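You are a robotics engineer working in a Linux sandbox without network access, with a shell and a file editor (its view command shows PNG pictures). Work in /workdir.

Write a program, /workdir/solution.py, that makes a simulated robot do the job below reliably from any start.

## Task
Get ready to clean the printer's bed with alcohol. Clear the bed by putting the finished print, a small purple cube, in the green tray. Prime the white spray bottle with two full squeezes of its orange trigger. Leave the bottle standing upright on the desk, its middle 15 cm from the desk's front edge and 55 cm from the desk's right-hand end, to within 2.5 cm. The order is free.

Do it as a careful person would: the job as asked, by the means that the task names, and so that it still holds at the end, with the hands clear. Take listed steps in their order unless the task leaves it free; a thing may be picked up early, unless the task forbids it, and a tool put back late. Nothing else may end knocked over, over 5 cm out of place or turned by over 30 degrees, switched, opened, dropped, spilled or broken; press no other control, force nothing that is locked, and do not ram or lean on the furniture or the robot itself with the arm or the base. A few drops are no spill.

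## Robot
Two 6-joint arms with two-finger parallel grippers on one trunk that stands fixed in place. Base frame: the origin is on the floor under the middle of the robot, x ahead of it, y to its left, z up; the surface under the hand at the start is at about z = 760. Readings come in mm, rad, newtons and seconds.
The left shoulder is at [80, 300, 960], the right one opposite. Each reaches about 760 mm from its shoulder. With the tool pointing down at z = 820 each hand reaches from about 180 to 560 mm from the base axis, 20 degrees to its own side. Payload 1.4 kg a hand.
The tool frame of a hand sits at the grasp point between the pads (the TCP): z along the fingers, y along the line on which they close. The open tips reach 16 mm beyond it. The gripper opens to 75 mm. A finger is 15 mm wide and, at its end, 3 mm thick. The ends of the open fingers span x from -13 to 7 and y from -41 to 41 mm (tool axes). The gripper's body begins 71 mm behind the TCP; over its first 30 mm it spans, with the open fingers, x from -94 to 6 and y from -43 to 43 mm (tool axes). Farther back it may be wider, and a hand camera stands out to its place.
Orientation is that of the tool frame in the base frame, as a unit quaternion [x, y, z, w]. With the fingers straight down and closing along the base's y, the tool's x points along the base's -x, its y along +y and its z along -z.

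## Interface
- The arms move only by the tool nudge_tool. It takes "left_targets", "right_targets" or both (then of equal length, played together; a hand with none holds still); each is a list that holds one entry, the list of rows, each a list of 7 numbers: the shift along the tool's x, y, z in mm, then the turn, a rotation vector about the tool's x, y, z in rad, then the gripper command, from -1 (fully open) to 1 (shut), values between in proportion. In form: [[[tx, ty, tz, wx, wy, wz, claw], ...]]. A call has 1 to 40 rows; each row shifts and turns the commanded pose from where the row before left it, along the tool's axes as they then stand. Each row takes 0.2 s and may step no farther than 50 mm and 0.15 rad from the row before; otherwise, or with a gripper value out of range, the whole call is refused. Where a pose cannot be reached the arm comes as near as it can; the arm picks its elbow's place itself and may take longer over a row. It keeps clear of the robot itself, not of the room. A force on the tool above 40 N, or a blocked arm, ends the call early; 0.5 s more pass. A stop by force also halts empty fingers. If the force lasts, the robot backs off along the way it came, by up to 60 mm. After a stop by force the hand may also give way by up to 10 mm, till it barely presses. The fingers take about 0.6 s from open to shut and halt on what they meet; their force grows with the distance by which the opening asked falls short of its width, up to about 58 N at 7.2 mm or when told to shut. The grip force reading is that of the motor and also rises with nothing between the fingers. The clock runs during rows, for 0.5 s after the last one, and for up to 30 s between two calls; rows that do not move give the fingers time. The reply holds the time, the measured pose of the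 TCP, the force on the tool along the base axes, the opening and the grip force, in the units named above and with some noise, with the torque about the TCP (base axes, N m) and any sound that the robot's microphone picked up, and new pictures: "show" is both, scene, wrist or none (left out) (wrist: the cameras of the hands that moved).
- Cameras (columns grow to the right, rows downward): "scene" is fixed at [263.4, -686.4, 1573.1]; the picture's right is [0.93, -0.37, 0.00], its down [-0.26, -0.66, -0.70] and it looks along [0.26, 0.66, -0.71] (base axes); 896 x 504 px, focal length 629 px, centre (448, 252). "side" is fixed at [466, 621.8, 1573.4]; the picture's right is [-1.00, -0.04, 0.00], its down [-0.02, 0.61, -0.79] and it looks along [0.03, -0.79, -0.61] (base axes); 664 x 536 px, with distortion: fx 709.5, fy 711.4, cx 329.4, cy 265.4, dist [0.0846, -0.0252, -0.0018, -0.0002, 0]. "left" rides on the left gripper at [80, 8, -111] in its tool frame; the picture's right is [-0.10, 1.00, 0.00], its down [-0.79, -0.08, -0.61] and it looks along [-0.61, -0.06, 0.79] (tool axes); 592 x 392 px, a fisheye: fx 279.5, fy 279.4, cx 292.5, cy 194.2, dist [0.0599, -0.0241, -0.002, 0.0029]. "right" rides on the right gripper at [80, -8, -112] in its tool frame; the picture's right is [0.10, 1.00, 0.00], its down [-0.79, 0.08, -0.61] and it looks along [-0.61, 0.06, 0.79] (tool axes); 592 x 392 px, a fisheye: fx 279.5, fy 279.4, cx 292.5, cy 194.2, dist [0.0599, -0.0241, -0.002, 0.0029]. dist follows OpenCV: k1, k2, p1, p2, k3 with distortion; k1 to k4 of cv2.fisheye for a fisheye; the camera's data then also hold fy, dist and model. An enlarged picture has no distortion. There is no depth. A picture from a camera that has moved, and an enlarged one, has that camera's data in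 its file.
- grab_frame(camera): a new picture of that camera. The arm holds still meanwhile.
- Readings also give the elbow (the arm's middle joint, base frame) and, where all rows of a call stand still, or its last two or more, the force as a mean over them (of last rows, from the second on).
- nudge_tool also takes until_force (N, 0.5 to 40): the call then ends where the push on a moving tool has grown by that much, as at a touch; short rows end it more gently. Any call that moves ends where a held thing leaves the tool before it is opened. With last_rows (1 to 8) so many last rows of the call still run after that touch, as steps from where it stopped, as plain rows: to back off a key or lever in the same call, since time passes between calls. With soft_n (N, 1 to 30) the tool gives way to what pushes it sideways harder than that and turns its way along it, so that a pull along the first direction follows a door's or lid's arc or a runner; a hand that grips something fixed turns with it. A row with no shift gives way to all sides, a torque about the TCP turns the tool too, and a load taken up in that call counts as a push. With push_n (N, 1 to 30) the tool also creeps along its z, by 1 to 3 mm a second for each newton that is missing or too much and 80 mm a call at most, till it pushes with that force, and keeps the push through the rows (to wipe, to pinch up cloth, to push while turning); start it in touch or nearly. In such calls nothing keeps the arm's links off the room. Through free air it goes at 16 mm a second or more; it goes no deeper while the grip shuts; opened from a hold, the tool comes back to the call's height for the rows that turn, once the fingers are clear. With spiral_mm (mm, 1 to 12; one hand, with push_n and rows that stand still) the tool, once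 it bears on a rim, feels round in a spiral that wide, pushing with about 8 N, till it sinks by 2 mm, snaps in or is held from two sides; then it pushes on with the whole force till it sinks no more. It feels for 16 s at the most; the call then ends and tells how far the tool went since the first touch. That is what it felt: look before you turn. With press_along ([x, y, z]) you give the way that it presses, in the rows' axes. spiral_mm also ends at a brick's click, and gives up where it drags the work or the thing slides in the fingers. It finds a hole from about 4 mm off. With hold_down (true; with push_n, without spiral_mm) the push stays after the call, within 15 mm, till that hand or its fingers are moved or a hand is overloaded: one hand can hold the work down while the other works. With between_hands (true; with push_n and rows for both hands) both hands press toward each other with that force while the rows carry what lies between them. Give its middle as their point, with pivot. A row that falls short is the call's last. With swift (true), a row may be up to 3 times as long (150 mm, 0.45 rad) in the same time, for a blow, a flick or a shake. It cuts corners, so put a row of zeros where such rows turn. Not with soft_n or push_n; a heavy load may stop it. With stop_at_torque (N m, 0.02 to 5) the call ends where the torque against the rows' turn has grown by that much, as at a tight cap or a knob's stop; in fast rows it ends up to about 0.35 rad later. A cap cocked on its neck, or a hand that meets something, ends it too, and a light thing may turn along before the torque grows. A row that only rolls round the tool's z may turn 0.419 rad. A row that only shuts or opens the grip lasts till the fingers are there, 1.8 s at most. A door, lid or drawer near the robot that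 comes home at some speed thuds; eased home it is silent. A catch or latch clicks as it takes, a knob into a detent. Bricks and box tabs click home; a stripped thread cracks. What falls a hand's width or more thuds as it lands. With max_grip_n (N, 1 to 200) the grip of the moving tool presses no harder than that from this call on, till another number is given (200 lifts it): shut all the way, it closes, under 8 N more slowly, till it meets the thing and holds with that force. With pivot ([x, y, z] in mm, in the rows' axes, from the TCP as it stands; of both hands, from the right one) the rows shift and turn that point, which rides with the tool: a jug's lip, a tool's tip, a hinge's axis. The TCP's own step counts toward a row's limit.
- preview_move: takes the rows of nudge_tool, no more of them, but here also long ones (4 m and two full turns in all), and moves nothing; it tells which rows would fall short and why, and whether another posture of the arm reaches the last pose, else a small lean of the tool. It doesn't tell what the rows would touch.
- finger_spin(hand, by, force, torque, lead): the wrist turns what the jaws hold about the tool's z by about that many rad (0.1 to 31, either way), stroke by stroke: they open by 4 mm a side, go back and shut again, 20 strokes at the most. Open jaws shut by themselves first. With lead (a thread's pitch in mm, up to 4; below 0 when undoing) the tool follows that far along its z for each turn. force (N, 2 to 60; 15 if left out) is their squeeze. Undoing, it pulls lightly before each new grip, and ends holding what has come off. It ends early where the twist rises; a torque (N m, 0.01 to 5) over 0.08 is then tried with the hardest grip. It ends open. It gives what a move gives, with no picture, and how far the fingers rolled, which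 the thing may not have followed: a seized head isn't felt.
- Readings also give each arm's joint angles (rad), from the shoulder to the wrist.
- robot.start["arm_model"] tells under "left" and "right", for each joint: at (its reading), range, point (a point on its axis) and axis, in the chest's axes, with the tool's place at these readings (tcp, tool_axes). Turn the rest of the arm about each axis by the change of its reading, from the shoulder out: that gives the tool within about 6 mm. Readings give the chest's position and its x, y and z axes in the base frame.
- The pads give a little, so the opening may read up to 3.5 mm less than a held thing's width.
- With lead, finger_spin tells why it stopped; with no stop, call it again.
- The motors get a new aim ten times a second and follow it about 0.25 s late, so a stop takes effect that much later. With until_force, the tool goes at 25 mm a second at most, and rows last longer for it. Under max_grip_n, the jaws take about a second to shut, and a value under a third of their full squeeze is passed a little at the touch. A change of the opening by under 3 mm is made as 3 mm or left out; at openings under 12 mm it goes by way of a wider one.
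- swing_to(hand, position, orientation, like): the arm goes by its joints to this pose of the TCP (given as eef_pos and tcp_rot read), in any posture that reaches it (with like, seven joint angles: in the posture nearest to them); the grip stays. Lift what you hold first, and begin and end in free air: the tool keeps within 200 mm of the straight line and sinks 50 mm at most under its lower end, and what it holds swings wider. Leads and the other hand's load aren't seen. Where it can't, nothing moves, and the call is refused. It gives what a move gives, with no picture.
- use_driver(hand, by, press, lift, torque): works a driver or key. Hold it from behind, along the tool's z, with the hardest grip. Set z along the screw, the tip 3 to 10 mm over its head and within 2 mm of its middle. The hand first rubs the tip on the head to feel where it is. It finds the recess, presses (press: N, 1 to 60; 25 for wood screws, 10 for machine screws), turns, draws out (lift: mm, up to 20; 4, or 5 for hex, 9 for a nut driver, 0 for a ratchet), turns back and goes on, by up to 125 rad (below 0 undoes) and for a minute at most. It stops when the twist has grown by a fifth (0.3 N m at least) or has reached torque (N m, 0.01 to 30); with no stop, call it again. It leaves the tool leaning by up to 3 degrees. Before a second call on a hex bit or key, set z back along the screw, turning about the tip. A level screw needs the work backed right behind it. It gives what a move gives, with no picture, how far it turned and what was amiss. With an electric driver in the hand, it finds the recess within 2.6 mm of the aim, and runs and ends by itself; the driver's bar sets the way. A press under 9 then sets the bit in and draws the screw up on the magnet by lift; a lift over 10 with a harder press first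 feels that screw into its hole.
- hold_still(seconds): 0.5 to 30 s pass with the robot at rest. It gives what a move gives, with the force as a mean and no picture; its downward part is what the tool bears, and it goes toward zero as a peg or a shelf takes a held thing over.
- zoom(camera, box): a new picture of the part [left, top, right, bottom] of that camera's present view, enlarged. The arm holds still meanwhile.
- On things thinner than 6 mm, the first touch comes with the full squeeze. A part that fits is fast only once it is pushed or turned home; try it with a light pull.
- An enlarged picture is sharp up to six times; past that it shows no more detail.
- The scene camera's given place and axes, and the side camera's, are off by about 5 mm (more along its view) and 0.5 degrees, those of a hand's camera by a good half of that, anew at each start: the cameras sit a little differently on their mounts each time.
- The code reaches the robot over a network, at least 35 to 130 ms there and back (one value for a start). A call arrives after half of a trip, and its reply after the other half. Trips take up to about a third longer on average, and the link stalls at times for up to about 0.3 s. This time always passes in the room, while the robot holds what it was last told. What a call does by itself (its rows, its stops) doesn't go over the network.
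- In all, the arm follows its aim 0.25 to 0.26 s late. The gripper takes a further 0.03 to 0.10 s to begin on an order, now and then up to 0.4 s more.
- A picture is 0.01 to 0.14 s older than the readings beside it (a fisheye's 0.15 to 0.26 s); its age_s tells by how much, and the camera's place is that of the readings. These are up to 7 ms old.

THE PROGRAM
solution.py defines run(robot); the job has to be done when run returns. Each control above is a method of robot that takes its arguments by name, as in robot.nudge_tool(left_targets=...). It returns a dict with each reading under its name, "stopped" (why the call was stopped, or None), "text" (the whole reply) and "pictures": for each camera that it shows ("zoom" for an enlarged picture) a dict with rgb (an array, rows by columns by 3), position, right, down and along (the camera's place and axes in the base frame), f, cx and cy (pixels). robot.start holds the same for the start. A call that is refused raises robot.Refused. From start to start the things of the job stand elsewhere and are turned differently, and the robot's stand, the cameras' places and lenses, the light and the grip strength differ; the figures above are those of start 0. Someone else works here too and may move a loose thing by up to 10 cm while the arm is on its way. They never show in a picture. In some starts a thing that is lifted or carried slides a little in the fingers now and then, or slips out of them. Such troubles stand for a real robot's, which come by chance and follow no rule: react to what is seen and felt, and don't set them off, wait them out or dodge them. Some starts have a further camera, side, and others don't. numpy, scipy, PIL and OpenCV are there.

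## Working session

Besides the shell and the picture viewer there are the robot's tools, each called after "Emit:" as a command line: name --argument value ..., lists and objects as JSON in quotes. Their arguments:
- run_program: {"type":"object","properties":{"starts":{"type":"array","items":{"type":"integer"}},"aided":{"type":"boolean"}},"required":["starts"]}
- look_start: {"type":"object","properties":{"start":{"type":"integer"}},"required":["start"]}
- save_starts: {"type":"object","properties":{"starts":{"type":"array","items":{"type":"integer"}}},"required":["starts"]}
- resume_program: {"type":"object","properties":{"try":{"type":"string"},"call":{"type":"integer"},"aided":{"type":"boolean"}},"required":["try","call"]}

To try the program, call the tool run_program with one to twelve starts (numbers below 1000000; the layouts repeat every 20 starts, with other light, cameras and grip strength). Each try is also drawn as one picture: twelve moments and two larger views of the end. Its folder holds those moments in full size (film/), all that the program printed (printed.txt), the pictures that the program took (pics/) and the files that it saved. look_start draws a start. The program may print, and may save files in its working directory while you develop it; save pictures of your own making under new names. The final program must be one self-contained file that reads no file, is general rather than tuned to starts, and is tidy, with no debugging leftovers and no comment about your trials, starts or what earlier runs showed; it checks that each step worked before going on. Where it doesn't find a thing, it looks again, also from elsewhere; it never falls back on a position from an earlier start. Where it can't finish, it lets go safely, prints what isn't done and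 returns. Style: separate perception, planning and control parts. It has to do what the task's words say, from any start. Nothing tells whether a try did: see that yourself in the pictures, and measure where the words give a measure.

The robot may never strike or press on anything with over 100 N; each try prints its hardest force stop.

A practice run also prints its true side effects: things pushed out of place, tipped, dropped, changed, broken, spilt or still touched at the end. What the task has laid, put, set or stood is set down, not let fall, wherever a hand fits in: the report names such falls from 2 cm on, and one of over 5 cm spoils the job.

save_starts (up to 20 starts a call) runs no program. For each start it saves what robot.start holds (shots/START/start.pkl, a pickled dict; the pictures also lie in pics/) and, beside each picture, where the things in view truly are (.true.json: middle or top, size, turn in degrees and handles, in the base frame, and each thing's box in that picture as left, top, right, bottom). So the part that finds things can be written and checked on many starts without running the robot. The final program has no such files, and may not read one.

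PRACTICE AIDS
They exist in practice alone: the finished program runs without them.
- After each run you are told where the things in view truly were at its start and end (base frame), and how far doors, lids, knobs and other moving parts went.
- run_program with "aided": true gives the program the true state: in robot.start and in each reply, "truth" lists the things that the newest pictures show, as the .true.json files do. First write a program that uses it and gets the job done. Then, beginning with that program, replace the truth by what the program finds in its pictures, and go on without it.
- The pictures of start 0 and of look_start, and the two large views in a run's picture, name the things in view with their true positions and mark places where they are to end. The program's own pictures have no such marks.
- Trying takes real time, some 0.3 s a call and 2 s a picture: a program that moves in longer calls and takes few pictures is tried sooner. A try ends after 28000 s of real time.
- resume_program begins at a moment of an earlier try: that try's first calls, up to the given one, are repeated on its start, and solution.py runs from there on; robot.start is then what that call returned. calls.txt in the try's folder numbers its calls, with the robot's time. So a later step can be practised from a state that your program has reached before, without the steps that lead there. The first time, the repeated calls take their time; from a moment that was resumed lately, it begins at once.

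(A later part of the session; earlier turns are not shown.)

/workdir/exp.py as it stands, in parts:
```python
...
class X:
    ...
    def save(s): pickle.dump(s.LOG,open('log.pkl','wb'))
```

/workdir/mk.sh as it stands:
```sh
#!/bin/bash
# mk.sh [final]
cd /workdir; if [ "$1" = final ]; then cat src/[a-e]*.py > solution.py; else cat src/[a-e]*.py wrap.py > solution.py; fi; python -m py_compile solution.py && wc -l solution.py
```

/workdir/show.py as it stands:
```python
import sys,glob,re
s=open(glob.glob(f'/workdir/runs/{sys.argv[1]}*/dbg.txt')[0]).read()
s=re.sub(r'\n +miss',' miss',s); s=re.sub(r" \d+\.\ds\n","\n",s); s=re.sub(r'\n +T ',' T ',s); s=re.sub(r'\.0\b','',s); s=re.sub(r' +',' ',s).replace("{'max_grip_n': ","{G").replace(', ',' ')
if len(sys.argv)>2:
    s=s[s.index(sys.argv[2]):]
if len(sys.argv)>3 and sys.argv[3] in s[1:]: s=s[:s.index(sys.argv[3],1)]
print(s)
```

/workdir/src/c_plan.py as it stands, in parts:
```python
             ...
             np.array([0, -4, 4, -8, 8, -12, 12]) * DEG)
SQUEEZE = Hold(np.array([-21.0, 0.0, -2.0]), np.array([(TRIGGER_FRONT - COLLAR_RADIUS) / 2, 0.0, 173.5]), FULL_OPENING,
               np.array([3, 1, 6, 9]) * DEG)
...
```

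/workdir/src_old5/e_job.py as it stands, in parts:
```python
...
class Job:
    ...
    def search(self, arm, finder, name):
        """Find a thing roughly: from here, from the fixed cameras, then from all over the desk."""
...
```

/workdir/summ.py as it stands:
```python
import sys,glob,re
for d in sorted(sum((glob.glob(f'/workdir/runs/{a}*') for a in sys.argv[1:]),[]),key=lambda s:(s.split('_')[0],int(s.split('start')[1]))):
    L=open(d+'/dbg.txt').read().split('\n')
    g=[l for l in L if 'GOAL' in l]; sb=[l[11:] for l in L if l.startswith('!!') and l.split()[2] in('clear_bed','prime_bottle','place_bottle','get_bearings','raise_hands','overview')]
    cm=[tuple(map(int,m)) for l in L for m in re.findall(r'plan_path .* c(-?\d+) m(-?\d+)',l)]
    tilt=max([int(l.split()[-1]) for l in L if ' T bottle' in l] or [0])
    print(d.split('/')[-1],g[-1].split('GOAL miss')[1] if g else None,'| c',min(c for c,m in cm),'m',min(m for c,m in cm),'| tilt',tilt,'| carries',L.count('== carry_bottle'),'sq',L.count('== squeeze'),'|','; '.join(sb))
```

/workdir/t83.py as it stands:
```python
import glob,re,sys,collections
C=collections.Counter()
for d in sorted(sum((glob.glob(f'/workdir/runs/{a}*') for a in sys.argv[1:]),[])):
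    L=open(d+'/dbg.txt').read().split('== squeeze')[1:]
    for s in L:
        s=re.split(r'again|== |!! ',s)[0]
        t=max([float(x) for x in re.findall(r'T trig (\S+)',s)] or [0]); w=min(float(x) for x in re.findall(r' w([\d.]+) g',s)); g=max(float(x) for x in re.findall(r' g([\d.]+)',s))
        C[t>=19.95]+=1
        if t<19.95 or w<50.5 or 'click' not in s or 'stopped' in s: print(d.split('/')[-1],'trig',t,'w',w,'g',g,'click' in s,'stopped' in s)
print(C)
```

View /workdir/runs/038_start219/film.png

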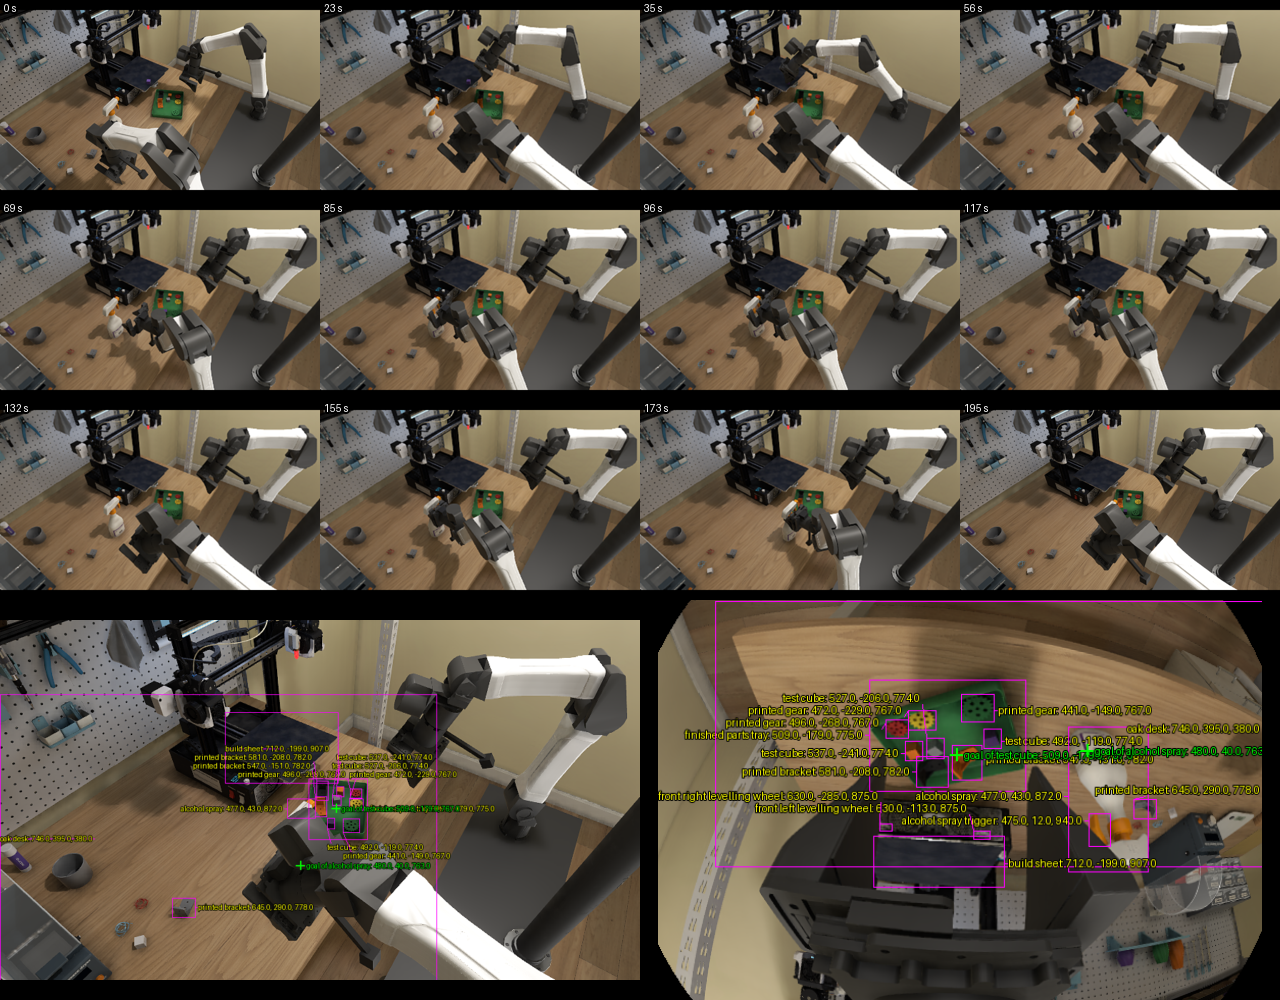

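View /workdir/runs/038_start211/film.png

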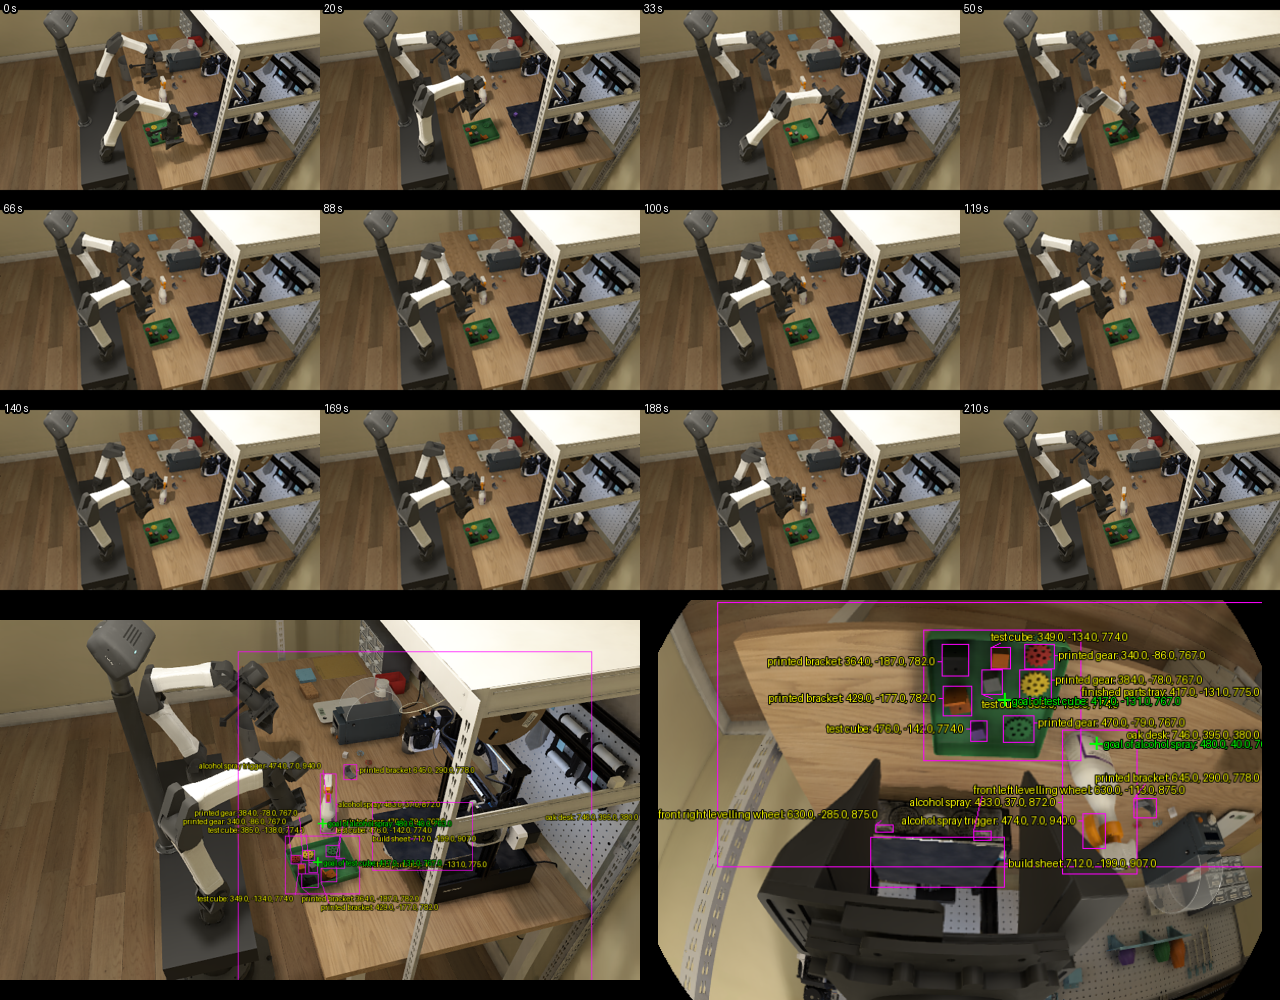

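```bash
cd /workdir && cat > solution.py <<'E'
def run(robot):
    s = robot.start
    print("w", s.get("left_gripper_width"), "g", s.get("left_gripper_force"), "pos", s.get("left_eef_pos"), "heard", s.get("heard"), "stopped", s.get("stopped"))
    r = robot.grab_frame(camera="left")
    print([(t["name"], t["centre"], t.get("yaw"), t.get("tilt"), t.get("now")) for t in r.get("truth", []) if "alcohol" in t["name"]])
E
python - <<'E'
from PIL import Image
ims=[Image.open(f'/workdir/runs/038_start219/pics/{n}_left.png').convert('RGB') for n in ('056','063','073','090')]
W,H=ims[0].size
o=Image.new('RGB',(2*W,2*H))
for i,m in enumerate(ims): o.paste(m,((i%2)*W,(i//2)*H))
o.save('/workdir/v.png')
E
```

```text
(no output)
```

Emit:
resume_program --try "038_start219" --call 55 --aided true

```text
start 219: the program ran to its end; ended at 90 s after 1 calls; force stops 0; side effects: spray is still touched; spray trigger is still touched; picture: runs/039_start219/film.png
truly, at the start (base frame, mm): test cube middle [620.0, -144.0, 918.0], turned -62.0 degrees; finished parts tray middle [509.0, -179.0, 775.0], turned 117.0 degrees; alcohol spray trigger middle [631.0, 95.0, 940.0], turned to -0.0 degrees (shut 0.0, open 20.0); alcohol spray middle [631.0, 126.0, 872.0], turned 90.0 degrees; oak desk middle [746.0, 395.0, 380.0], turned -90.0 degrees; printed gear middle [472.0, -229.0, 767.0], turned 137.0 degrees; printed gear middle [496.0, -268.0, 767.0], turned 117.0 degrees; test cube middle [537.0, -241.0, 774.0], turned 117.0 degrees; printed gear middle [441.0, -149.0, 767.0], turned 157.0 degrees; test cube middle [527.0, -206.0, 774.0], turned 134.0 degrees; printed bracket middle [581.0, -208.0, 782.0], turned 117.0 degrees; front right levelling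 wheel middle [630.0, -285.0, 875.0], turned to -0.0 degrees (shut -1080.0, open 1080.0); printed bracket middle [547.0, -151.0, 782.0], turned 129.0 degrees; printed bracket middle [645.0, 290.0, 778.0], turned -66.0 degrees; front left levelling wheel middle [630.0, -113.0, 875.0], turned to -0.0 degrees (shut -1080.0, open 1080.0); test cube middle [660.0, 408.0, 770.0], turned -39.0 degrees
truly, at the end (base frame, mm): test cube middle [492.0, -119.0, 774.0], turned -59.0 degrees; finished parts tray middle [509.0, -179.0, 775.0], turned 117.0 degrees; alcohol spray trigger middle [631.0, 99.0, 942.0], turned to 16.7 degrees (shut 0.0, open 20.0); alcohol spray middle [631.0, 121.0, 874.0], turned 89.0 degrees; oak desk middle [746.0, 395.0, 380.0], turned -90.0 degrees; printer start button middle [729.0, -50.0, 869.0], slid to -0.0 (shut 0.0, open 2.0); menu knob middle [729.0, -50.0, 865.0], turned to 0.0 degrees (shut 0.0, open 280.0); light bar switch middle [742.0, -32.0, 803.0], turned to 13.0 degrees (shut -13.0, open 13.0); printed bracket middle [645.0, 290.0, 778.0], turned -66.0 degrees; front left levelling wheel middle [630.0, -113.0, 875.0], turned to 0.0 degrees (shut -1080.0, open 1080.0); printer power switch middle [782.0, -32.0, 803.0], turned to 13.0 degrees (shut -13.0, open 13.0); left hot end fan middle [727.0, 0.0, 1130.0], turned to 0.0 degrees (shut 0.0, open 360.0); failed print middle [740.0, 345.0, 767.0], turned -90.0 degrees; rear left levelling wheel middle [799.0, -113.0, 875.0], turned to 0.0 degrees (shut -1080.0, open 1080.0); left print head middle [771.0, 0.0, 1140.0], slid to -0.0 (shut 0.0, open 290.0); printed gear middle [441.0, -149.0, 767.0], turned 157.0 degrees
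truly, parts that move: alcohol spray trigger turns from 0 (shut) to 20 (open) degrees: -0 at the start, -0 to 20 on the way, 16.7 at the end; front right levelling wheel turns from -1080 (shut) to 1080 (open) degrees: -0 at the start, -0 to -0 on the way, 0 at the end; front left levelling wheel turns from -1080 (shut) to 1080 (open) degrees: -0 at the start, -0 to -0 on the way, 0 at the end; print bed slides from -50 (shut) to 110 (open) mm: 110 at the start, 110 to 110 on the way, 110 at the end; printer start button slides from 0 (shut) to 2 (open) mm: -0 at the start, -0 to -0 on the way, -0 at the end; menu knob turns from 0 (shut) to 280 (open) degrees: 0 at the start, 0 to 0 on the way, 0 at the end; rear left levelling wheel turns from -1080 (shut) to 1080 (open) degrees: -0 at the start, -0 to -0 on the way, 0 at the end; left hot end fan turns from 0 (shut) to 360 (open) degrees: 0 at the start, 0 to 0 on the way, 0 at the end
w 49.8 g 13.6 pos [632.8, 122.2, 899.8] heard click stopped stopped in row 4 (left hand): the held thing left the tool; the commanded pose is now the measured one
[('alcohol spray trigger', [631.0, 99.0, 942.0], None, None, 16.7), ('alcohol spray', [631.0, 121.0, 874.0], 89.0, 2, None)]
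```

View /workdir/v.png

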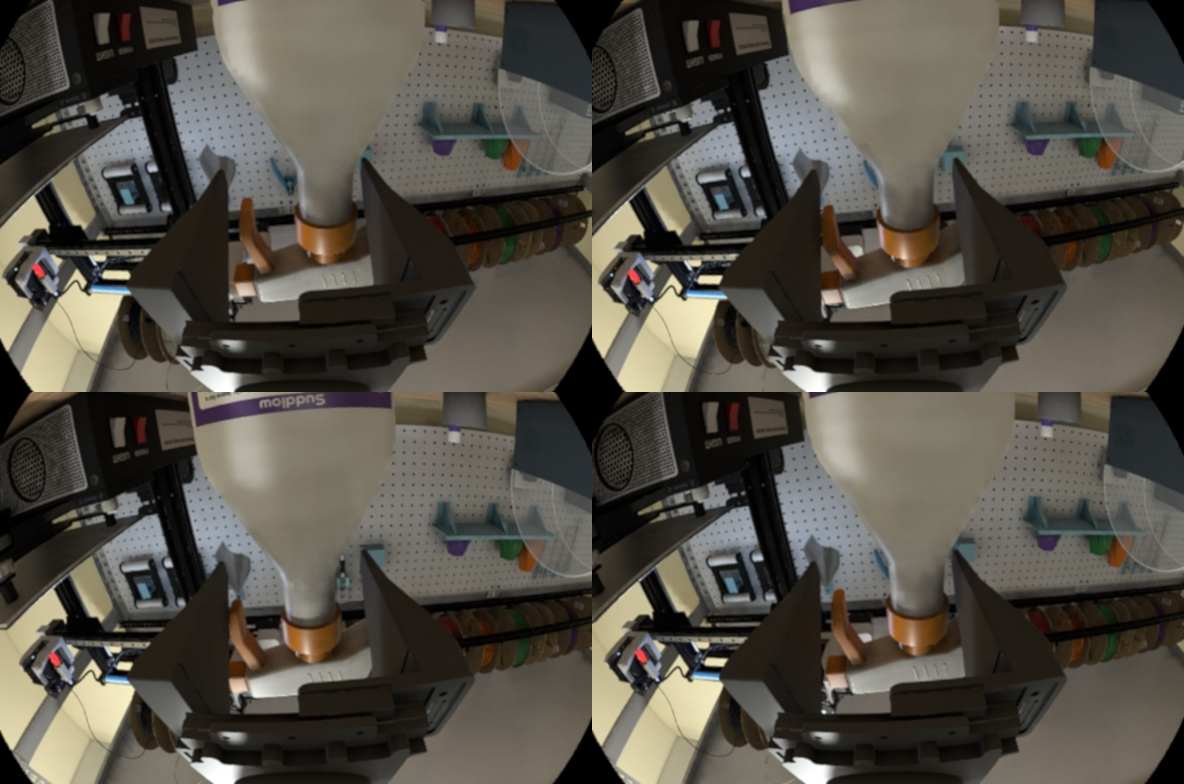

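```bash
cd /workdir && cp final_038.py solution.py && md5sum solution.py
```

```text
0430aae3e96eec586ebf45adf72df0f9  solution.py
```

```bash
cd /workdir && cat > t90.py <<'E'
import glob,re,sys,numpy as np
rows=[]
for f in sorted(glob.glob('runs/0*_start*/dbg.txt')):
    name=f.split('/')[1]
    if int(name[:3])<int(sys.argv[1]): continue
    L=open(f).read().split('\n'); axis=None; k=0; zlook=None; z=None
    for i,l in enumerate(L):
        m=re.match(r'\s+\d+ [\d.]+ (l n\d+ d\(.*?\)|swing \(.*?\)) -> \(\S+ \S+ (\S+)\)',l)
        if m: z=float(m.group(2))
        m=re.search(r'again bottle.*axis\((\S+) (\S+) (\S+)\)',l)
        if m: axis=np.array(list(map(float,m.groups()))); zlook=z
        if l.startswith('== prime'): k=0
        if l.startswith('== squeeze'):
            k+=1; seq=[]
            for x in L[i+1:]:
                if x.startswith('=='): break
                m=re.match(r'\s+\d+ [\d.]+ l n\d+ d\(.*?\) -> \(\S+ \S+ (\S+)\).* w([\d.]+) g([\d.]+)(.*)',x)
                if m: seq.append((float(m.group(1)),float(m.group(2)),float(m.group(3)),'left the tool' in m.group(4)))
            if len(seq)<3: continue
            rows.append((axis[0]+seq[0][0]-zlook,axis[1],axis[2],k,seq[1][1],seq[1][2],seq[1][3],min(s[1] for s in seq),seq[0][0]-zlook,name))
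for k in 1,2:
    a=np.array([r[:3]+(r[8],) for r in rows if r[3]==k]); print(k,len(a),'mean',a.mean(0).round(1),'sd',a.std(0).round(1),'min',a.min(0).round(1),'max',a.max(0).round(1))
a=np.array([r[:8] for r in rows],float)
for lo in np.arange(-27,-16,1.0):
    b=a[(a[:,0]>=lo)&(a[:,0]<lo+1)]
    if len(b): print(lo,len(b),'pressW %.1f'%np.median(b[:,4]),'g %.0f'%np.median(b[:,5]),'lost',int(b[:,6].sum()),'home w',b[:,7].min(),np.median(b[:,7]),b[:,7].max())
for r in rows:
    if r[6]: print(np.round(r[:3],1),r[3:])
E
python t90.py 25
```

```text
1 52 mean [-21.   15.7  -0.8  -0.5] sd [1.1 0.8 0.8 1.1] min [-24.2  14.   -2.5  -6.4] max [-18.3  17.8   2.3   0.9]
2 48 mean [-21.6  13.   -2.2   0.6] sd [1.7 1.6 1.  2. ] min [-24.9   8.9  -4.9  -2.1] max [-17.3  16.   -0.1   6.6]
-25.0 3 pressW 51.8 g 20 lost 1 home w 50.7 51.5 55.1
-24.0 11 pressW 51.5 g 27 lost 1 home w 51.0 51.3 52.7
-23.0 12 pressW 51.7 g 27 lost 1 home w 51.0 51.349999999999994 51.6
-22.0 31 pressW 51.7 g 26 lost 4 home w 51.0 51.5 53.3
-21.0 28 pressW 51.8 g 29 lost 1 home w 51.4 51.6 51.9
-20.0 9 pressW 51.9 g 33 lost 0 home w 51.5 51.8 52.1
-19.0 4 pressW 52.0 g 31 lost 0 home w 51.6 51.75 52.5
-18.0 2 pressW 52.1 g 32 lost 0 home w 51.5 51.8 52.1
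[-24.9  15.5  -3.8] (2, 55.1, 6.6, True, 55.1, -2.1000000000000227, '025_start57')
[-21.6  15.6  -0.6] (1, 53.3, 11.8, True, 53.3, -1.1000000000000227, '030_start67')
[-21.4  15.8   0. ] (1, 52.5, 12.6, True, 52.5, -0.7999999999999545, '030_start67')
[-21.8  14.5  -0.9] (1, 52.7, 15.1, True, 52.7, 0.10000000000002274, '030_start76')
[-23.2  16.   -1.2] (1, 52.7, 15.6, True, 52.7, -0.6000000000000227, '030_start76')
[-22.5  14.7  -2. ] (2, 51.8, 18.5, True, 51.4, 0.6000000000000227, '031_start40')
[-21.1  11.7  -0.8] (2, 51.9, 14.2, True, 51.4, -1.8000000000000682, '031_start85')
[-20.1  15.8  -1. ] (1, 52.6, 15.3, True, 51.4, -0.1999999999999318, '037_start200')
```

```bash
cd /workdir; cat sq.sh | head; cat >> t90.py <<'E'
print('by cover')
c=a[:,0]-(-5.5+(a[:,2]-16)*0.875)
for lo in np.arange(-4,7,1.0):
    b=a[(c>=lo)&(c<lo+1)]
    if len(b): print(lo,len(b),'pressW %.1f'%np.median(b[:,4]),'g %.0f'%np.median(b[:,5]),'lost',int(b[:,6].sum()),'home w',b[:,7].min(),b[:,7].max())
E
python t90.py 25 | sed -n '/by cover/,$p'
```

```text
#!/bin/bash
for r in "$@"; do echo "#### $r"; python show.py $r "== prime_bottle" "== place_bottle" | sed 's/ sag ([^)]*)//; s/ E([^)]*)([^)]*)//; s/ d(0 0 0)//; s/{G200}//' | grep -B4 -A3 "heard\|stopped\|SETB" | grep -v "^--\|== squeeze" | cut -c1-190; done
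by cover
-4.0 3 pressW 51.5 g 22 lost 0 home w 50.7 51.3
-3.0 10 pressW 51.6 g 26 lost 2 home w 51.1 55.1
-2.0 25 pressW 51.8 g 27 lost 4 home w 51.0 53.3
-1.0 27 pressW 51.8 g 27 lost 1 home w 51.1 51.9
0.0 20 pressW 51.8 g 30 lost 1 home w 51.0 52.0
1.0 7 pressW 51.8 g 30 lost 0 home w 51.3 52.5
2.0 2 pressW 51.9 g 30 lost 0 home w 51.8 51.8
3.0 2 pressW 51.9 g 31 lost 0 home w 51.6 51.7
5.0 2 pressW 52.1 g 32 lost 0 home w 51.5 52.1
```

```bash
cd /workdir && sed -i 's/COLLAR_RADIUS) \/ 2, 0.0, 173.5\])/COLLAR_RADIUS) \/ 2, 0.0, 178.0])/' src/c_plan.py && grep -n "^SQUEEZE" src/c_plan.py && ./mk.sh
```

```text
323:SQUEEZE = Hold(np.array([-21.0, 0.0, -2.0]), np.array([(TRIGGER_FRONT - COLLAR_RADIUS) / 2, 0.0, 178.0]), FULL_OPENING,
1786 solution.py
```

Emit:
run_program --starts '[219,200,67,85]' --aided true

```text
start 219: the program ran to its end; ended at 175 s after 114 calls; force stops 0; side effects: none; picture: runs/040_start219/film.png
truly, at the start (base frame, mm): test cube middle [620.0, -144.0, 918.0], turned -62.0 degrees; finished parts tray middle [509.0, -179.0, 775.0], turned 117.0 degrees; alcohol spray trigger middle [631.0, 95.0, 940.0], turned to -0.0 degrees (shut 0.0, open 20.0); alcohol spray middle [631.0, 126.0, 872.0], turned 90.0 degrees; oak desk middle [746.0, 395.0, 380.0], turned -90.0 degrees; printed gear middle [472.0, -229.0, 767.0], turned 137.0 degrees; printed gear middle [496.0, -268.0, 767.0], turned 117.0 degrees; test cube middle [537.0, -241.0, 774.0], turned 117.0 degrees; printed gear middle [441.0, -149.0, 767.0], turned 157.0 degrees; test cube middle [527.0, -206.0, 774.0], turned 134.0 degrees; printed bracket middle [581.0, -208.0, 782.0], turned 117.0 degrees; front right levelling wheel middle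 [630.0, -285.0, 875.0], turned to -0.0 degrees (shut -1080.0, open 1080.0); printed bracket middle [547.0, -151.0, 782.0], turned 129.0 degrees; printed bracket middle [645.0, 290.0, 778.0], turned -66.0 degrees; front left levelling wheel middle [630.0, -113.0, 875.0], turned to -0.0 degrees (shut -1080.0, open 1080.0); test cube middle [660.0, 408.0, 770.0], turned -39.0 degrees
truly, at the end (base frame, mm): test cube middle [493.0, -119.0, 774.0], turned -62.0 degrees; finished parts tray middle [509.0, -179.0, 775.0], turned 117.0 degrees; alcohol spray trigger middle [469.0, 12.0, 940.0], turned to -0.0 degrees (shut 0.0, open 20.0); alcohol spray middle [476.0, 42.0, 872.0], turned 77.0 degrees; oak desk middle [746.0, 395.0, 380.0], turned -90.0 degrees; printed gear middle [441.0, -149.0, 767.0], turned 157.0 degrees; printed gear middle [472.0, -229.0, 767.0], turned 137.0 degrees; printed gear middle [496.0, -268.0, 767.0], turned 117.0 degrees; test cube middle [527.0, -206.0, 774.0], turned 134.0 degrees; test cube middle [537.0, -241.0, 774.0], turned 117.0 degrees; printed bracket middle [547.0, -151.0, 782.0], turned 129.0 degrees; front left levelling wheel middle [630.0, -113.0, 875.0], turned to -0.0 degrees (shut -1080.0, open 1080.0); front right levelling wheel middle [630.0, -285.0, 875.0], turned to -0.0 degrees (shut -1080.0, open 1080.0); printed bracket middle [581.0, -208.0, 782.0], turned 117.0 degrees; printed bracket middle [645.0, 290.0, 778.0], turned -66.0 degrees; build sheet middle [712.0, -199.0, 907.0], turned -90.0 degrees
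truly, parts that move: alcohol spray trigger turns from 0 (shut) to 20 (open) degrees: -0 at the start, -0 to 20 on the way, -0 at the end; front right levelling wheel turns from -1080 (shut) to 1080 (open) degrees: -0 at the start, -0 to -0 on the way, -0 at the end; front left levelling wheel turns from -1080 (shut) to 1080 (open) degrees: -0 at the start, -0 to -0 on the way, -0 at the end; print bed slides from -50 (shut) to 110 (open) mm: 110 at the start, 110 to 110 on the way, 110 at the end; printer start button slides from 0 (shut) to 2 (open) mm: -0 at the start, -0 to -0 on the way, -0 at the end; menu knob turns from 0 (shut) to 280 (open) degrees: 0 at the start, 0 to 0 on the way, 0 at the end; rear left levelling wheel turns from -1080 (shut) to 1080 (open) degrees: -0 at the start, -0 to -0 on the way, -0 at the end; left hot end fan turns from 0 (shut) to 360 (open) degrees: 0 at the start, 0 to 0 on the way, 0 at the end
The job is done.

start 200: the program ran to its end; ended at 208 s after 134 calls; force stops 0; side effects: none; picture: runs/040_start200/film.png
truly, at the start (base frame, mm): test cube middle [661.0, -180.0, 918.0], turned 6.0 degrees; finished parts tray middle [531.0, -306.0, 775.0], turned -169.0 degrees; alcohol spray trigger middle [682.0, 42.0, 940.0], turned to -0.0 degrees (shut 0.0, open 20.0); alcohol spray middle [682.0, 73.0, 872.0], turned 90.0 degrees; oak desk middle [796.0, 395.0, 380.0], turned -90.0 degrees; printed gear middle [484.0, -363.0, 767.0], turned -129.0 degrees; printed bracket middle [514.0, -261.0, 782.0], turned -157.0 degrees; test cube middle [562.0, -296.0, 774.0], turned -152.0 degrees; printed gear middle [569.0, -356.0, 767.0], turned -149.0 degrees; printed bracket middle [579.0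, -245.0, 782.0], turned -169.0 degrees; test cube middle [598.0, -296.0, 774.0], turned -169.0 degrees; printed gear middle [612.0, -344.0, 767.0], turned -169.0 degrees; front right levelling wheel middle [680.0, -285.0, 875.0], turned to -0.0 degrees (shut -1080.0, open 1080.0); printed bracket middle [695.0, 290.0, 778.0], turned -66.0 degrees; front left levelling wheel middle [680.0, -113.0, 875.0], turned to -0.0 degrees (shut -1080.0, open 1080.0); test cube middle [710.0, 408.0, 770.0], turned -39.0 degrees
truly, at the end (base frame, mm): test cube middle [465.0, -298.0, 774.0], turned 15.0 degrees; finished parts tray middle [531.0, -306.0, 775.0], turned -169.0 degrees; alcohol spray trigger middle [517.0, 12.0, 940.0], turned to -0.0 degrees (shut 0.0, open 20.0); alcohol spray middle [523.0, 42.0, 872.0], turned 80.0 degrees; oak desk middle [796.0, 395.0, 380.0], turned -90.0 degrees; printed bracket middle [514.0, -261.0, 782.0], turned -157.0 degrees; printed gear middle [484.0, -363.0, 767.0], turned -129.0 degrees; test cube middle [562.0, -296.0, 774.0], turned -152.0 degrees; printed bracket middle [579.0, -245.0, 782.0], turned -169.0 degrees; test cube middle [598.0, -296.0, 774.0], turned -169.0 degrees; front left levelling wheel middle [680.0, -113.0, 875.0], turned to -0.0 degrees (shut -1080.0, open 1080.0); printed gear middle [569.0, -356.0, 767.0], turned -149.0 degrees; front right levelling wheel middle [680.0, -285.0, 875.0], turned to -0.0 degrees (shut -1080.0, open 1080.0); printed gear middle [612.0, -344.0, 767.0], turned -169.0 degrees; build sheet middle [762.0, -199.0, 907.0], turned -90.0 degrees; print bed middle [765.0, -199.0, 896.0], slid to 110.0 (shut -50.0, open 110.0)
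truly, parts that move: alcohol spray trigger turns from 0 (shut) to 20 (open) degrees: -0 at the start, -0 to 20 on the way, -0 at the end; front right levelling wheel turns from -1080 (shut) to 1080 (open) degrees: -0 at the start, -0 to -0 on the way, -0 at the end; front left levelling wheel turns from -1080 (shut) to 1080 (open) degrees: -0 at the start, -0 to -0 on the way, -0 at the end; print bed slides from -50 (shut) to 110 (open) mm: 110 at the start, 110 to 110 on the way, 110 at the end; printer start button slides from 0 (shut) to 2 (open) mm: -0 at the start, -0 to -0 on the way, -0 at the end; menu knob turns from 0 (shut) to 280 (open) degrees: 0 at the start, 0 to 0 on the way, 0 at the end; rear left levelling wheel turns from -1080 (shut) to 1080 (open) degrees: -0 at the start, -0 to -0 on the way, -0 at the end; left hot end fan turns from 0 (shut) to 360 (open) degrees: 0 at the start, 0 to 0 on the way, 0 at the end
Setback: the left arm was stopped in row 2 (left hand): the held thing left the tool; the commanded pose is now the measured one.
The job is done.

start 67: the program ran to its end; ended at 162 s after 107 calls; force stops 0; side effects: none; picture: runs/040_start67/film.png
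truly, at the start (base frame, mm): test cube middle [621.0, -213.0, 918.0], turned 126.0 degrees; finished parts tray middle [520.0, -205.0, 775.0], turned -22.0 degrees; alcohol spray trigger middle [486.0, 56.0, 940.0], turned to -0.0 degrees (shut 0.0, open 20.0); alcohol spray middle [486.0, 87.0, 872.0], turned 90.0 degrees; oak desk middle [746.0, 345.0, 380.0], turned -90.0 degrees; printed bracket middle [447.0, -230.0, 782.0], turned -22.0 degrees; printed bracket middle [510.0, -252.0, 782.0], turned -10.0 degrees; test cube middle [458.0, -177.0, 774.0], turned -22.0 degrees; test cube middle [489.0, -197.0, 774.0], turned -5.0 degrees; printed gear middle [472.0, -129.0, 767.0], turned -22.0 degrees; printed gear middle [515.0, -143.0, 767.0], turned -2.0 degrees; printed gear middle [590.0, -183.0, 767.0], turned 18.0 degrees; front left levelling wheel middle [630.0, -163.0, 875.0], turned to -0.0 degrees (shut -1080.0, open 1080.0); printed bracket middle [645.0, 240.0, 778.0], turned -66.0 degrees; test cube middle [660.0, 358.0, 770.0], turned -39.0 degrees; build sheet middle [711.0, -249.0, 907.0], turned -90.0 degrees
truly, at the end (base frame, mm): test cube middle [541.0, -195.0, 774.0], turned 87.0 degrees; finished parts tray middle [520.0, -205.0, 775.0], turned -22.0 degrees; alcohol spray trigger middle [477.0, -42.0, 940.0], turned to -0.0 degrees (shut 0.0, open 20.0); alcohol spray middle [480.0, -11.0, 872.0], turned 84.0 degrees; oak desk middle [746.0, 345.0, 380.0], turned -90.0 degrees; printed bracket middle [447.0, -230.0, 782.0], turned -22.0 degrees; test cube middle [458.0, -177.0, 774.0], turned -22.0 degrees; test cube middle [489.0, -197.0, 774.0], turned -5.0 degrees; printed bracket middle [510.0, -252.0, 782.0], turned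 -10.0 degrees; printed gear middle [472.0, -129.0, 767.0], turned -22.0 degrees; printed gear middle [515.0, -143.0, 767.0], turned -2.0 degrees; front left levelling wheel middle [630.0, -163.0, 875.0], turned to 0.0 degrees (shut -1080.0, open 1080.0); front right levelling wheel middle [630.0, -335.0, 875.0], turned to 0.0 degrees (shut -1080.0, open 1080.0); printed gear middle [590.0, -183.0, 767.0], turned 18.0 degrees; build sheet middle [712.0, -249.0, 907.0], turned -90.0 degrees; printed bracket middle [645.0, 240.0, 778.0], turned -66.0 degrees
truly, parts that move: alcohol spray trigger turns from 0 (shut) to 20 (open) degrees: -0 at the start, -0 to 20 on the way, -0 at the end; front left levelling wheel turns from -1080 (shut) to 1080 (open) degrees: -0 at the start, -0 to -0 on the way, 0 at the end; print bed slides from -50 (shut) to 110 (open) mm: 110 at the start, 110 to 110 on the way, 110 at the end; printer start button slides from 0 (shut) to 2 (open) mm: -0 at the start, -0 to -0 on the way, -0 at the end; front right levelling wheel turns from -1080 (shut) to 1080 (open) degrees: -0 at the start, -0 to -0 on the way, 0 at the end; menu knob turns from 0 (shut) to 280 (open) degrees: 0 at the start, 0 to 0 on the way, 0 at the end; rear left levelling wheel turns from -1080 (shut) to 1080 (open) degrees: -0 at the start, -0 to -0 on the way, 0 at the end; light bar switch turns from -13 (shut) to 13 (open) degrees: 13 at the start, 13 to 13 on the way, 13 at the end
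The job is done.

start 85: the program ran to its end; ended at 177 s after 111 calls; force stops 0; side effects: none; picture: runs/040_start85/film.png
truly, at the start (base frame, mm): test cube middle [693.0, -172.0, 918.0], turned 63.0 degrees; finished parts tray middle [527.0, -271.0, 775.0], turned 21.0 degrees; alcohol spray trigger middle [467.0, 129.0, 940.0], turned to -0.0 degrees (shut 0.0, open 20.0); alcohol spray middle [467.0, 160.0, 872.0], turned 90.0 degrees; oak desk middle [796.0, 395.0, 380.0], turned -90.0 degrees; test cube middle [462.0, -292.0, 774.0], turned 21.0 degrees; printed gear middle [440.0, -248.0, 767.0], turned 21.0 degrees; printed bracket middle [491.0, -339.0, 782.0], turned 21.0 degrees; test cube middle [498.0, -286.0, 774.0], turned 38.0 degrees; printed gear middle [481.0, -228.0, 767.0], turned 41.0 degrees; printed bracket middle [551.0, -312.0, 782.0], turned 33.0 degrees; printed gear middle [564.0, -207.0, 767.0], turned 61.0 degrees; front right levelling wheel middle [680.0, -285.0, 875.0], turned to -0.0 degrees (shut -1080.0, open 1080.0); printed bracket middle [695.0, 290.0, 778.0], turned -66.0 degrees; front left levelling wheel middle [680.0, -113.0, 875.0], turned to -0.0 degrees (shut -1080.0, open 1080.0); test cube middle [710.0, 408.0, 770.0], turned -39.0 degrees
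truly, at the end (base frame, mm): test cube middle [540.0, -258.0, 774.0], turned 124.0 degrees; finished parts tray middle [527.0, -271.0, 775.0], turned 21.0 degrees; alcohol spray trigger middle [516.0, 6.0, 940.0], turned to -0.0 degrees (shut 0.0, open 20.0); alcohol spray middle [526.0, 35.0, 872.0], turned 70.0 degrees; oak desk middle [796.0, 395.0, 380.0], turned -90.0 degrees; printed gear middle [440.0, -248.0, 767.0], turned 21.0 degrees; printed gear middle [481.0, -228.0, 767.0], turned 41.0 degrees; test cube middle [462.0, -292.0, 774.0], turned 21.0 degrees; test cube middle [498.0, -286.0, 774.0], turned 38.0 degrees; printed bracket middle [491.0, -339.0, 782.0], turned 21.0 degrees; printed gear middle [564.0, -207.0, 767.0], turned 61.0 degrees; printed bracket middle [551.0, -312.0, 782.0], turned 33.0 degrees; front left levelling wheel middle [680.0, -113.0, 875.0], turned to 0.0 degrees (shut -1080.0, open 1080.0); front right levelling wheel middle [680.0, -285.0, 875.0], turned to 0.0 degrees (shut -1080.0, open 1080.0); build sheet middle [762.0, -199.0, 907.0], turned -90.0 degrees; print bed middle [765.0, -199.0, 896.0], slid to 110.0 (shut -50.0, open 110.0)
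truly, parts that move: alcohol spray trigger turns from 0 (shut) to 20 (open) degrees: -0 at the start, -0 to 20 on the way, -0 at the end; front right levelling wheel turns from -1080 (shut) to 1080 (open) degrees: -0 at the start, -0 to -0 on the way, 0 at the end; front left levelling wheel turns from -1080 (shut) to 1080 (open) degrees: -0 at the start, -0 to -0 on the way, 0 at the end; print bed slides from -50 (shut) to 110 (open) mm: 110 at the start, 110 to 110 on the way, 110 at the end; menu knob turns from 0 (shut) to 280 (open) degrees: 0 at the start, 0 to 0 on the way, 0 at the end; rear left levelling wheel turns from -1080 (shut) to 1080 (open) degrees: -0 at the start, -0 to -0 on the way, 0 at the end; left hot end fan turns from 0 (shut) to 360 (open) degrees: 0 at the start, 0 to 0 on the way, 0 at the end; light bar switch turns from -13 (shut) to 13 (open) degrees: 13 at the start, 13 to 13 on the way, 13 at the end
The job is done.
```

```bash
cd /workdir && cp final_038.py solution.py; R=$(ls runs | tail -1 | cut -c1-3); echo $R; python t90.py $R | grep -v "^-[12][0-9]"; python t83.py $R; python summ.py $R; for d in runs/${R}_*; do echo $d; sed -n '/== prime_bottle/,/== place_bottle/p' $d/dbg.txt | grep -E "T bottle" | sed 's/ *T bottle //; s/\.0//g' | tr '\n' ';'; echo; done
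```

```text
040
1 5 mean [-17.9  15.9   2.4  -0.9] sd [0.9 0.6 1.  0.5] min [-19.   15.3   1.   -1.5] max [-17.   16.7   3.7  -0.1]
2 4 mean [-18.4  11.5   0.2   1.8] sd [3.  2.6 1.8 2.3] min [-23.4   8.5  -1.7  -2.2] max [-15.6  15.5   2.8   3.3]
[-17.1  15.4   3.3] (1, 54.8, 14.2, True, 51.4, -0.6000000000000227, '040_start200')
by cover
-3.0 2 pressW 51.8 g 28 lost 0 home w 51.0 51.8
-1.0 4 pressW 53.5 g 22 lost 1 home w 51.4 62.3
1.0 2 pressW 51.8 g 35 lost 0 home w 51.7 51.7
4.0 1 pressW 52.5 g 38 lost 0 home w 52.3 52.3
040_start200 trig 20.0 w 51.4 g 57.1 True True
040_start200 trig 2.7 w 62.3 g 9.4 False True
Counter({True: 8, False: 1})
040_start67  seen (2.1 4.7) true (0.3 1.5) | c 10 m 14 | tilt 2 | carries 1 sq 2 | 
040_start85  seen (2.0 1.4) true (-3.1 -2.7) | c 11 m 10 | tilt 4 | carries 1 sq 2 | 
040_start200  seen (-2.7 6.9) true (-6.6 4.5) | c 14 m 19 | tilt 4 | carries 1 sq 3 | prime_bottle the left arm was stopped in row 2 (left hand): the held thing left the tool; the commanded pose is now the measured one
040_start219  seen (-2.3 1.4) true (-3.4 4.4) | c 11 m 16 | tilt 2 | carries 1 sq 2 | 
runs/040_start200
[684, 73, 873] 89 tilt 1;[686, 73, 873] 89 tilt 2;[687, 68, 874] 88 tilt 3;[686, 70, 875] 88 tilt 4;[687, 66, 874] 88 tilt 3;[688, 63, 873] 87 tilt 3;[689, 63, 873] 87 tilt 3;[688, 65, 874] 86 tilt 3;[688, 64, 873] 85 tilt 3;[682, 64, 872] 84 tilt 0;[683, 64, 873] 84 tilt 0;[682, 63, 873] 83 tilt 0;[683, 59, 873] 83 tilt 1;[683, 61, 873] 83 tilt 2;[682, 58, 873] 81 tilt 1;[682, 58, 873] 81 tilt 0;[683, 58, 873] 81 tilt 1;[681, 59, 872] 81 tilt 0;
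runs/040_start219
[634, 126, 873] 89 tilt 2;[635, 126, 873] 88 tilt 2;[634, 126, 873] 88 tilt 2;[635, 122, 873] 88 tilt 2;[635, 126, 873] 87 tilt 2;[634, 123, 873] 86 tilt 2;[634, 124, 873] 86 tilt 2;[631, 124, 872] 84 tilt 0;[631, 125, 872] 84 tilt 0;[631, 121, 873] 83 tilt 1;[632, 123, 873] 83 tilt 1;[631, 120, 872] 82 tilt 0;[631, 121, 872] 80 tilt 0;[630, 121, 872] 79 tilt 0;
runs/040_start67
[487, 87, 873] 89 tilt 0;[486, 87, 872] 89 tilt 0;[487, 84, 873] 89 tilt 0;[487, 85, 873] 88 tilt 0;[487, 86, 872] 86 tilt 0;[486, 86, 872] 86 tilt 0;[485, 83, 873] 86 tilt 1;[486, 85, 873] 86 tilt 2;[486, 82, 873] 85 tilt 1;[489, 80, 873] 85 tilt 2;[485, 82, 872] 85 tilt 0;
runs/040_start85
[470, 160, 873] 89 tilt 2;[472, 160, 873] 89 tilt 2;[471, 161, 873] 88 tilt 2;[471, 157, 874] 88 tilt 2;[472, 159, 874] 89 tilt 2;[471, 156, 873] 87 tilt 1;[472, 156, 873] 86 tilt 2;[473, 156, 873] 86 tilt 2;[473, 155, 873] 85 tilt 2;[473, 150, 874] 84 tilt 3;[474, 153, 874] 84 tilt 3;[474, 152, 874] 84 tilt 4;[473, 150, 873] 77 tilt 3;[466, 151, 872] 75 tilt 0;
```

```bash
cd /workdir && sed -i 's/COLLAR_RADIUS) \/ 2, 0.0, 178.0\])/COLLAR_RADIUS) \/ 2, 0.0, 173.5])/' src/c_plan.py && ./mk.sh final && cmp solution.py final_038.py && echo same
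```

```text
1683 solution.py
same
```

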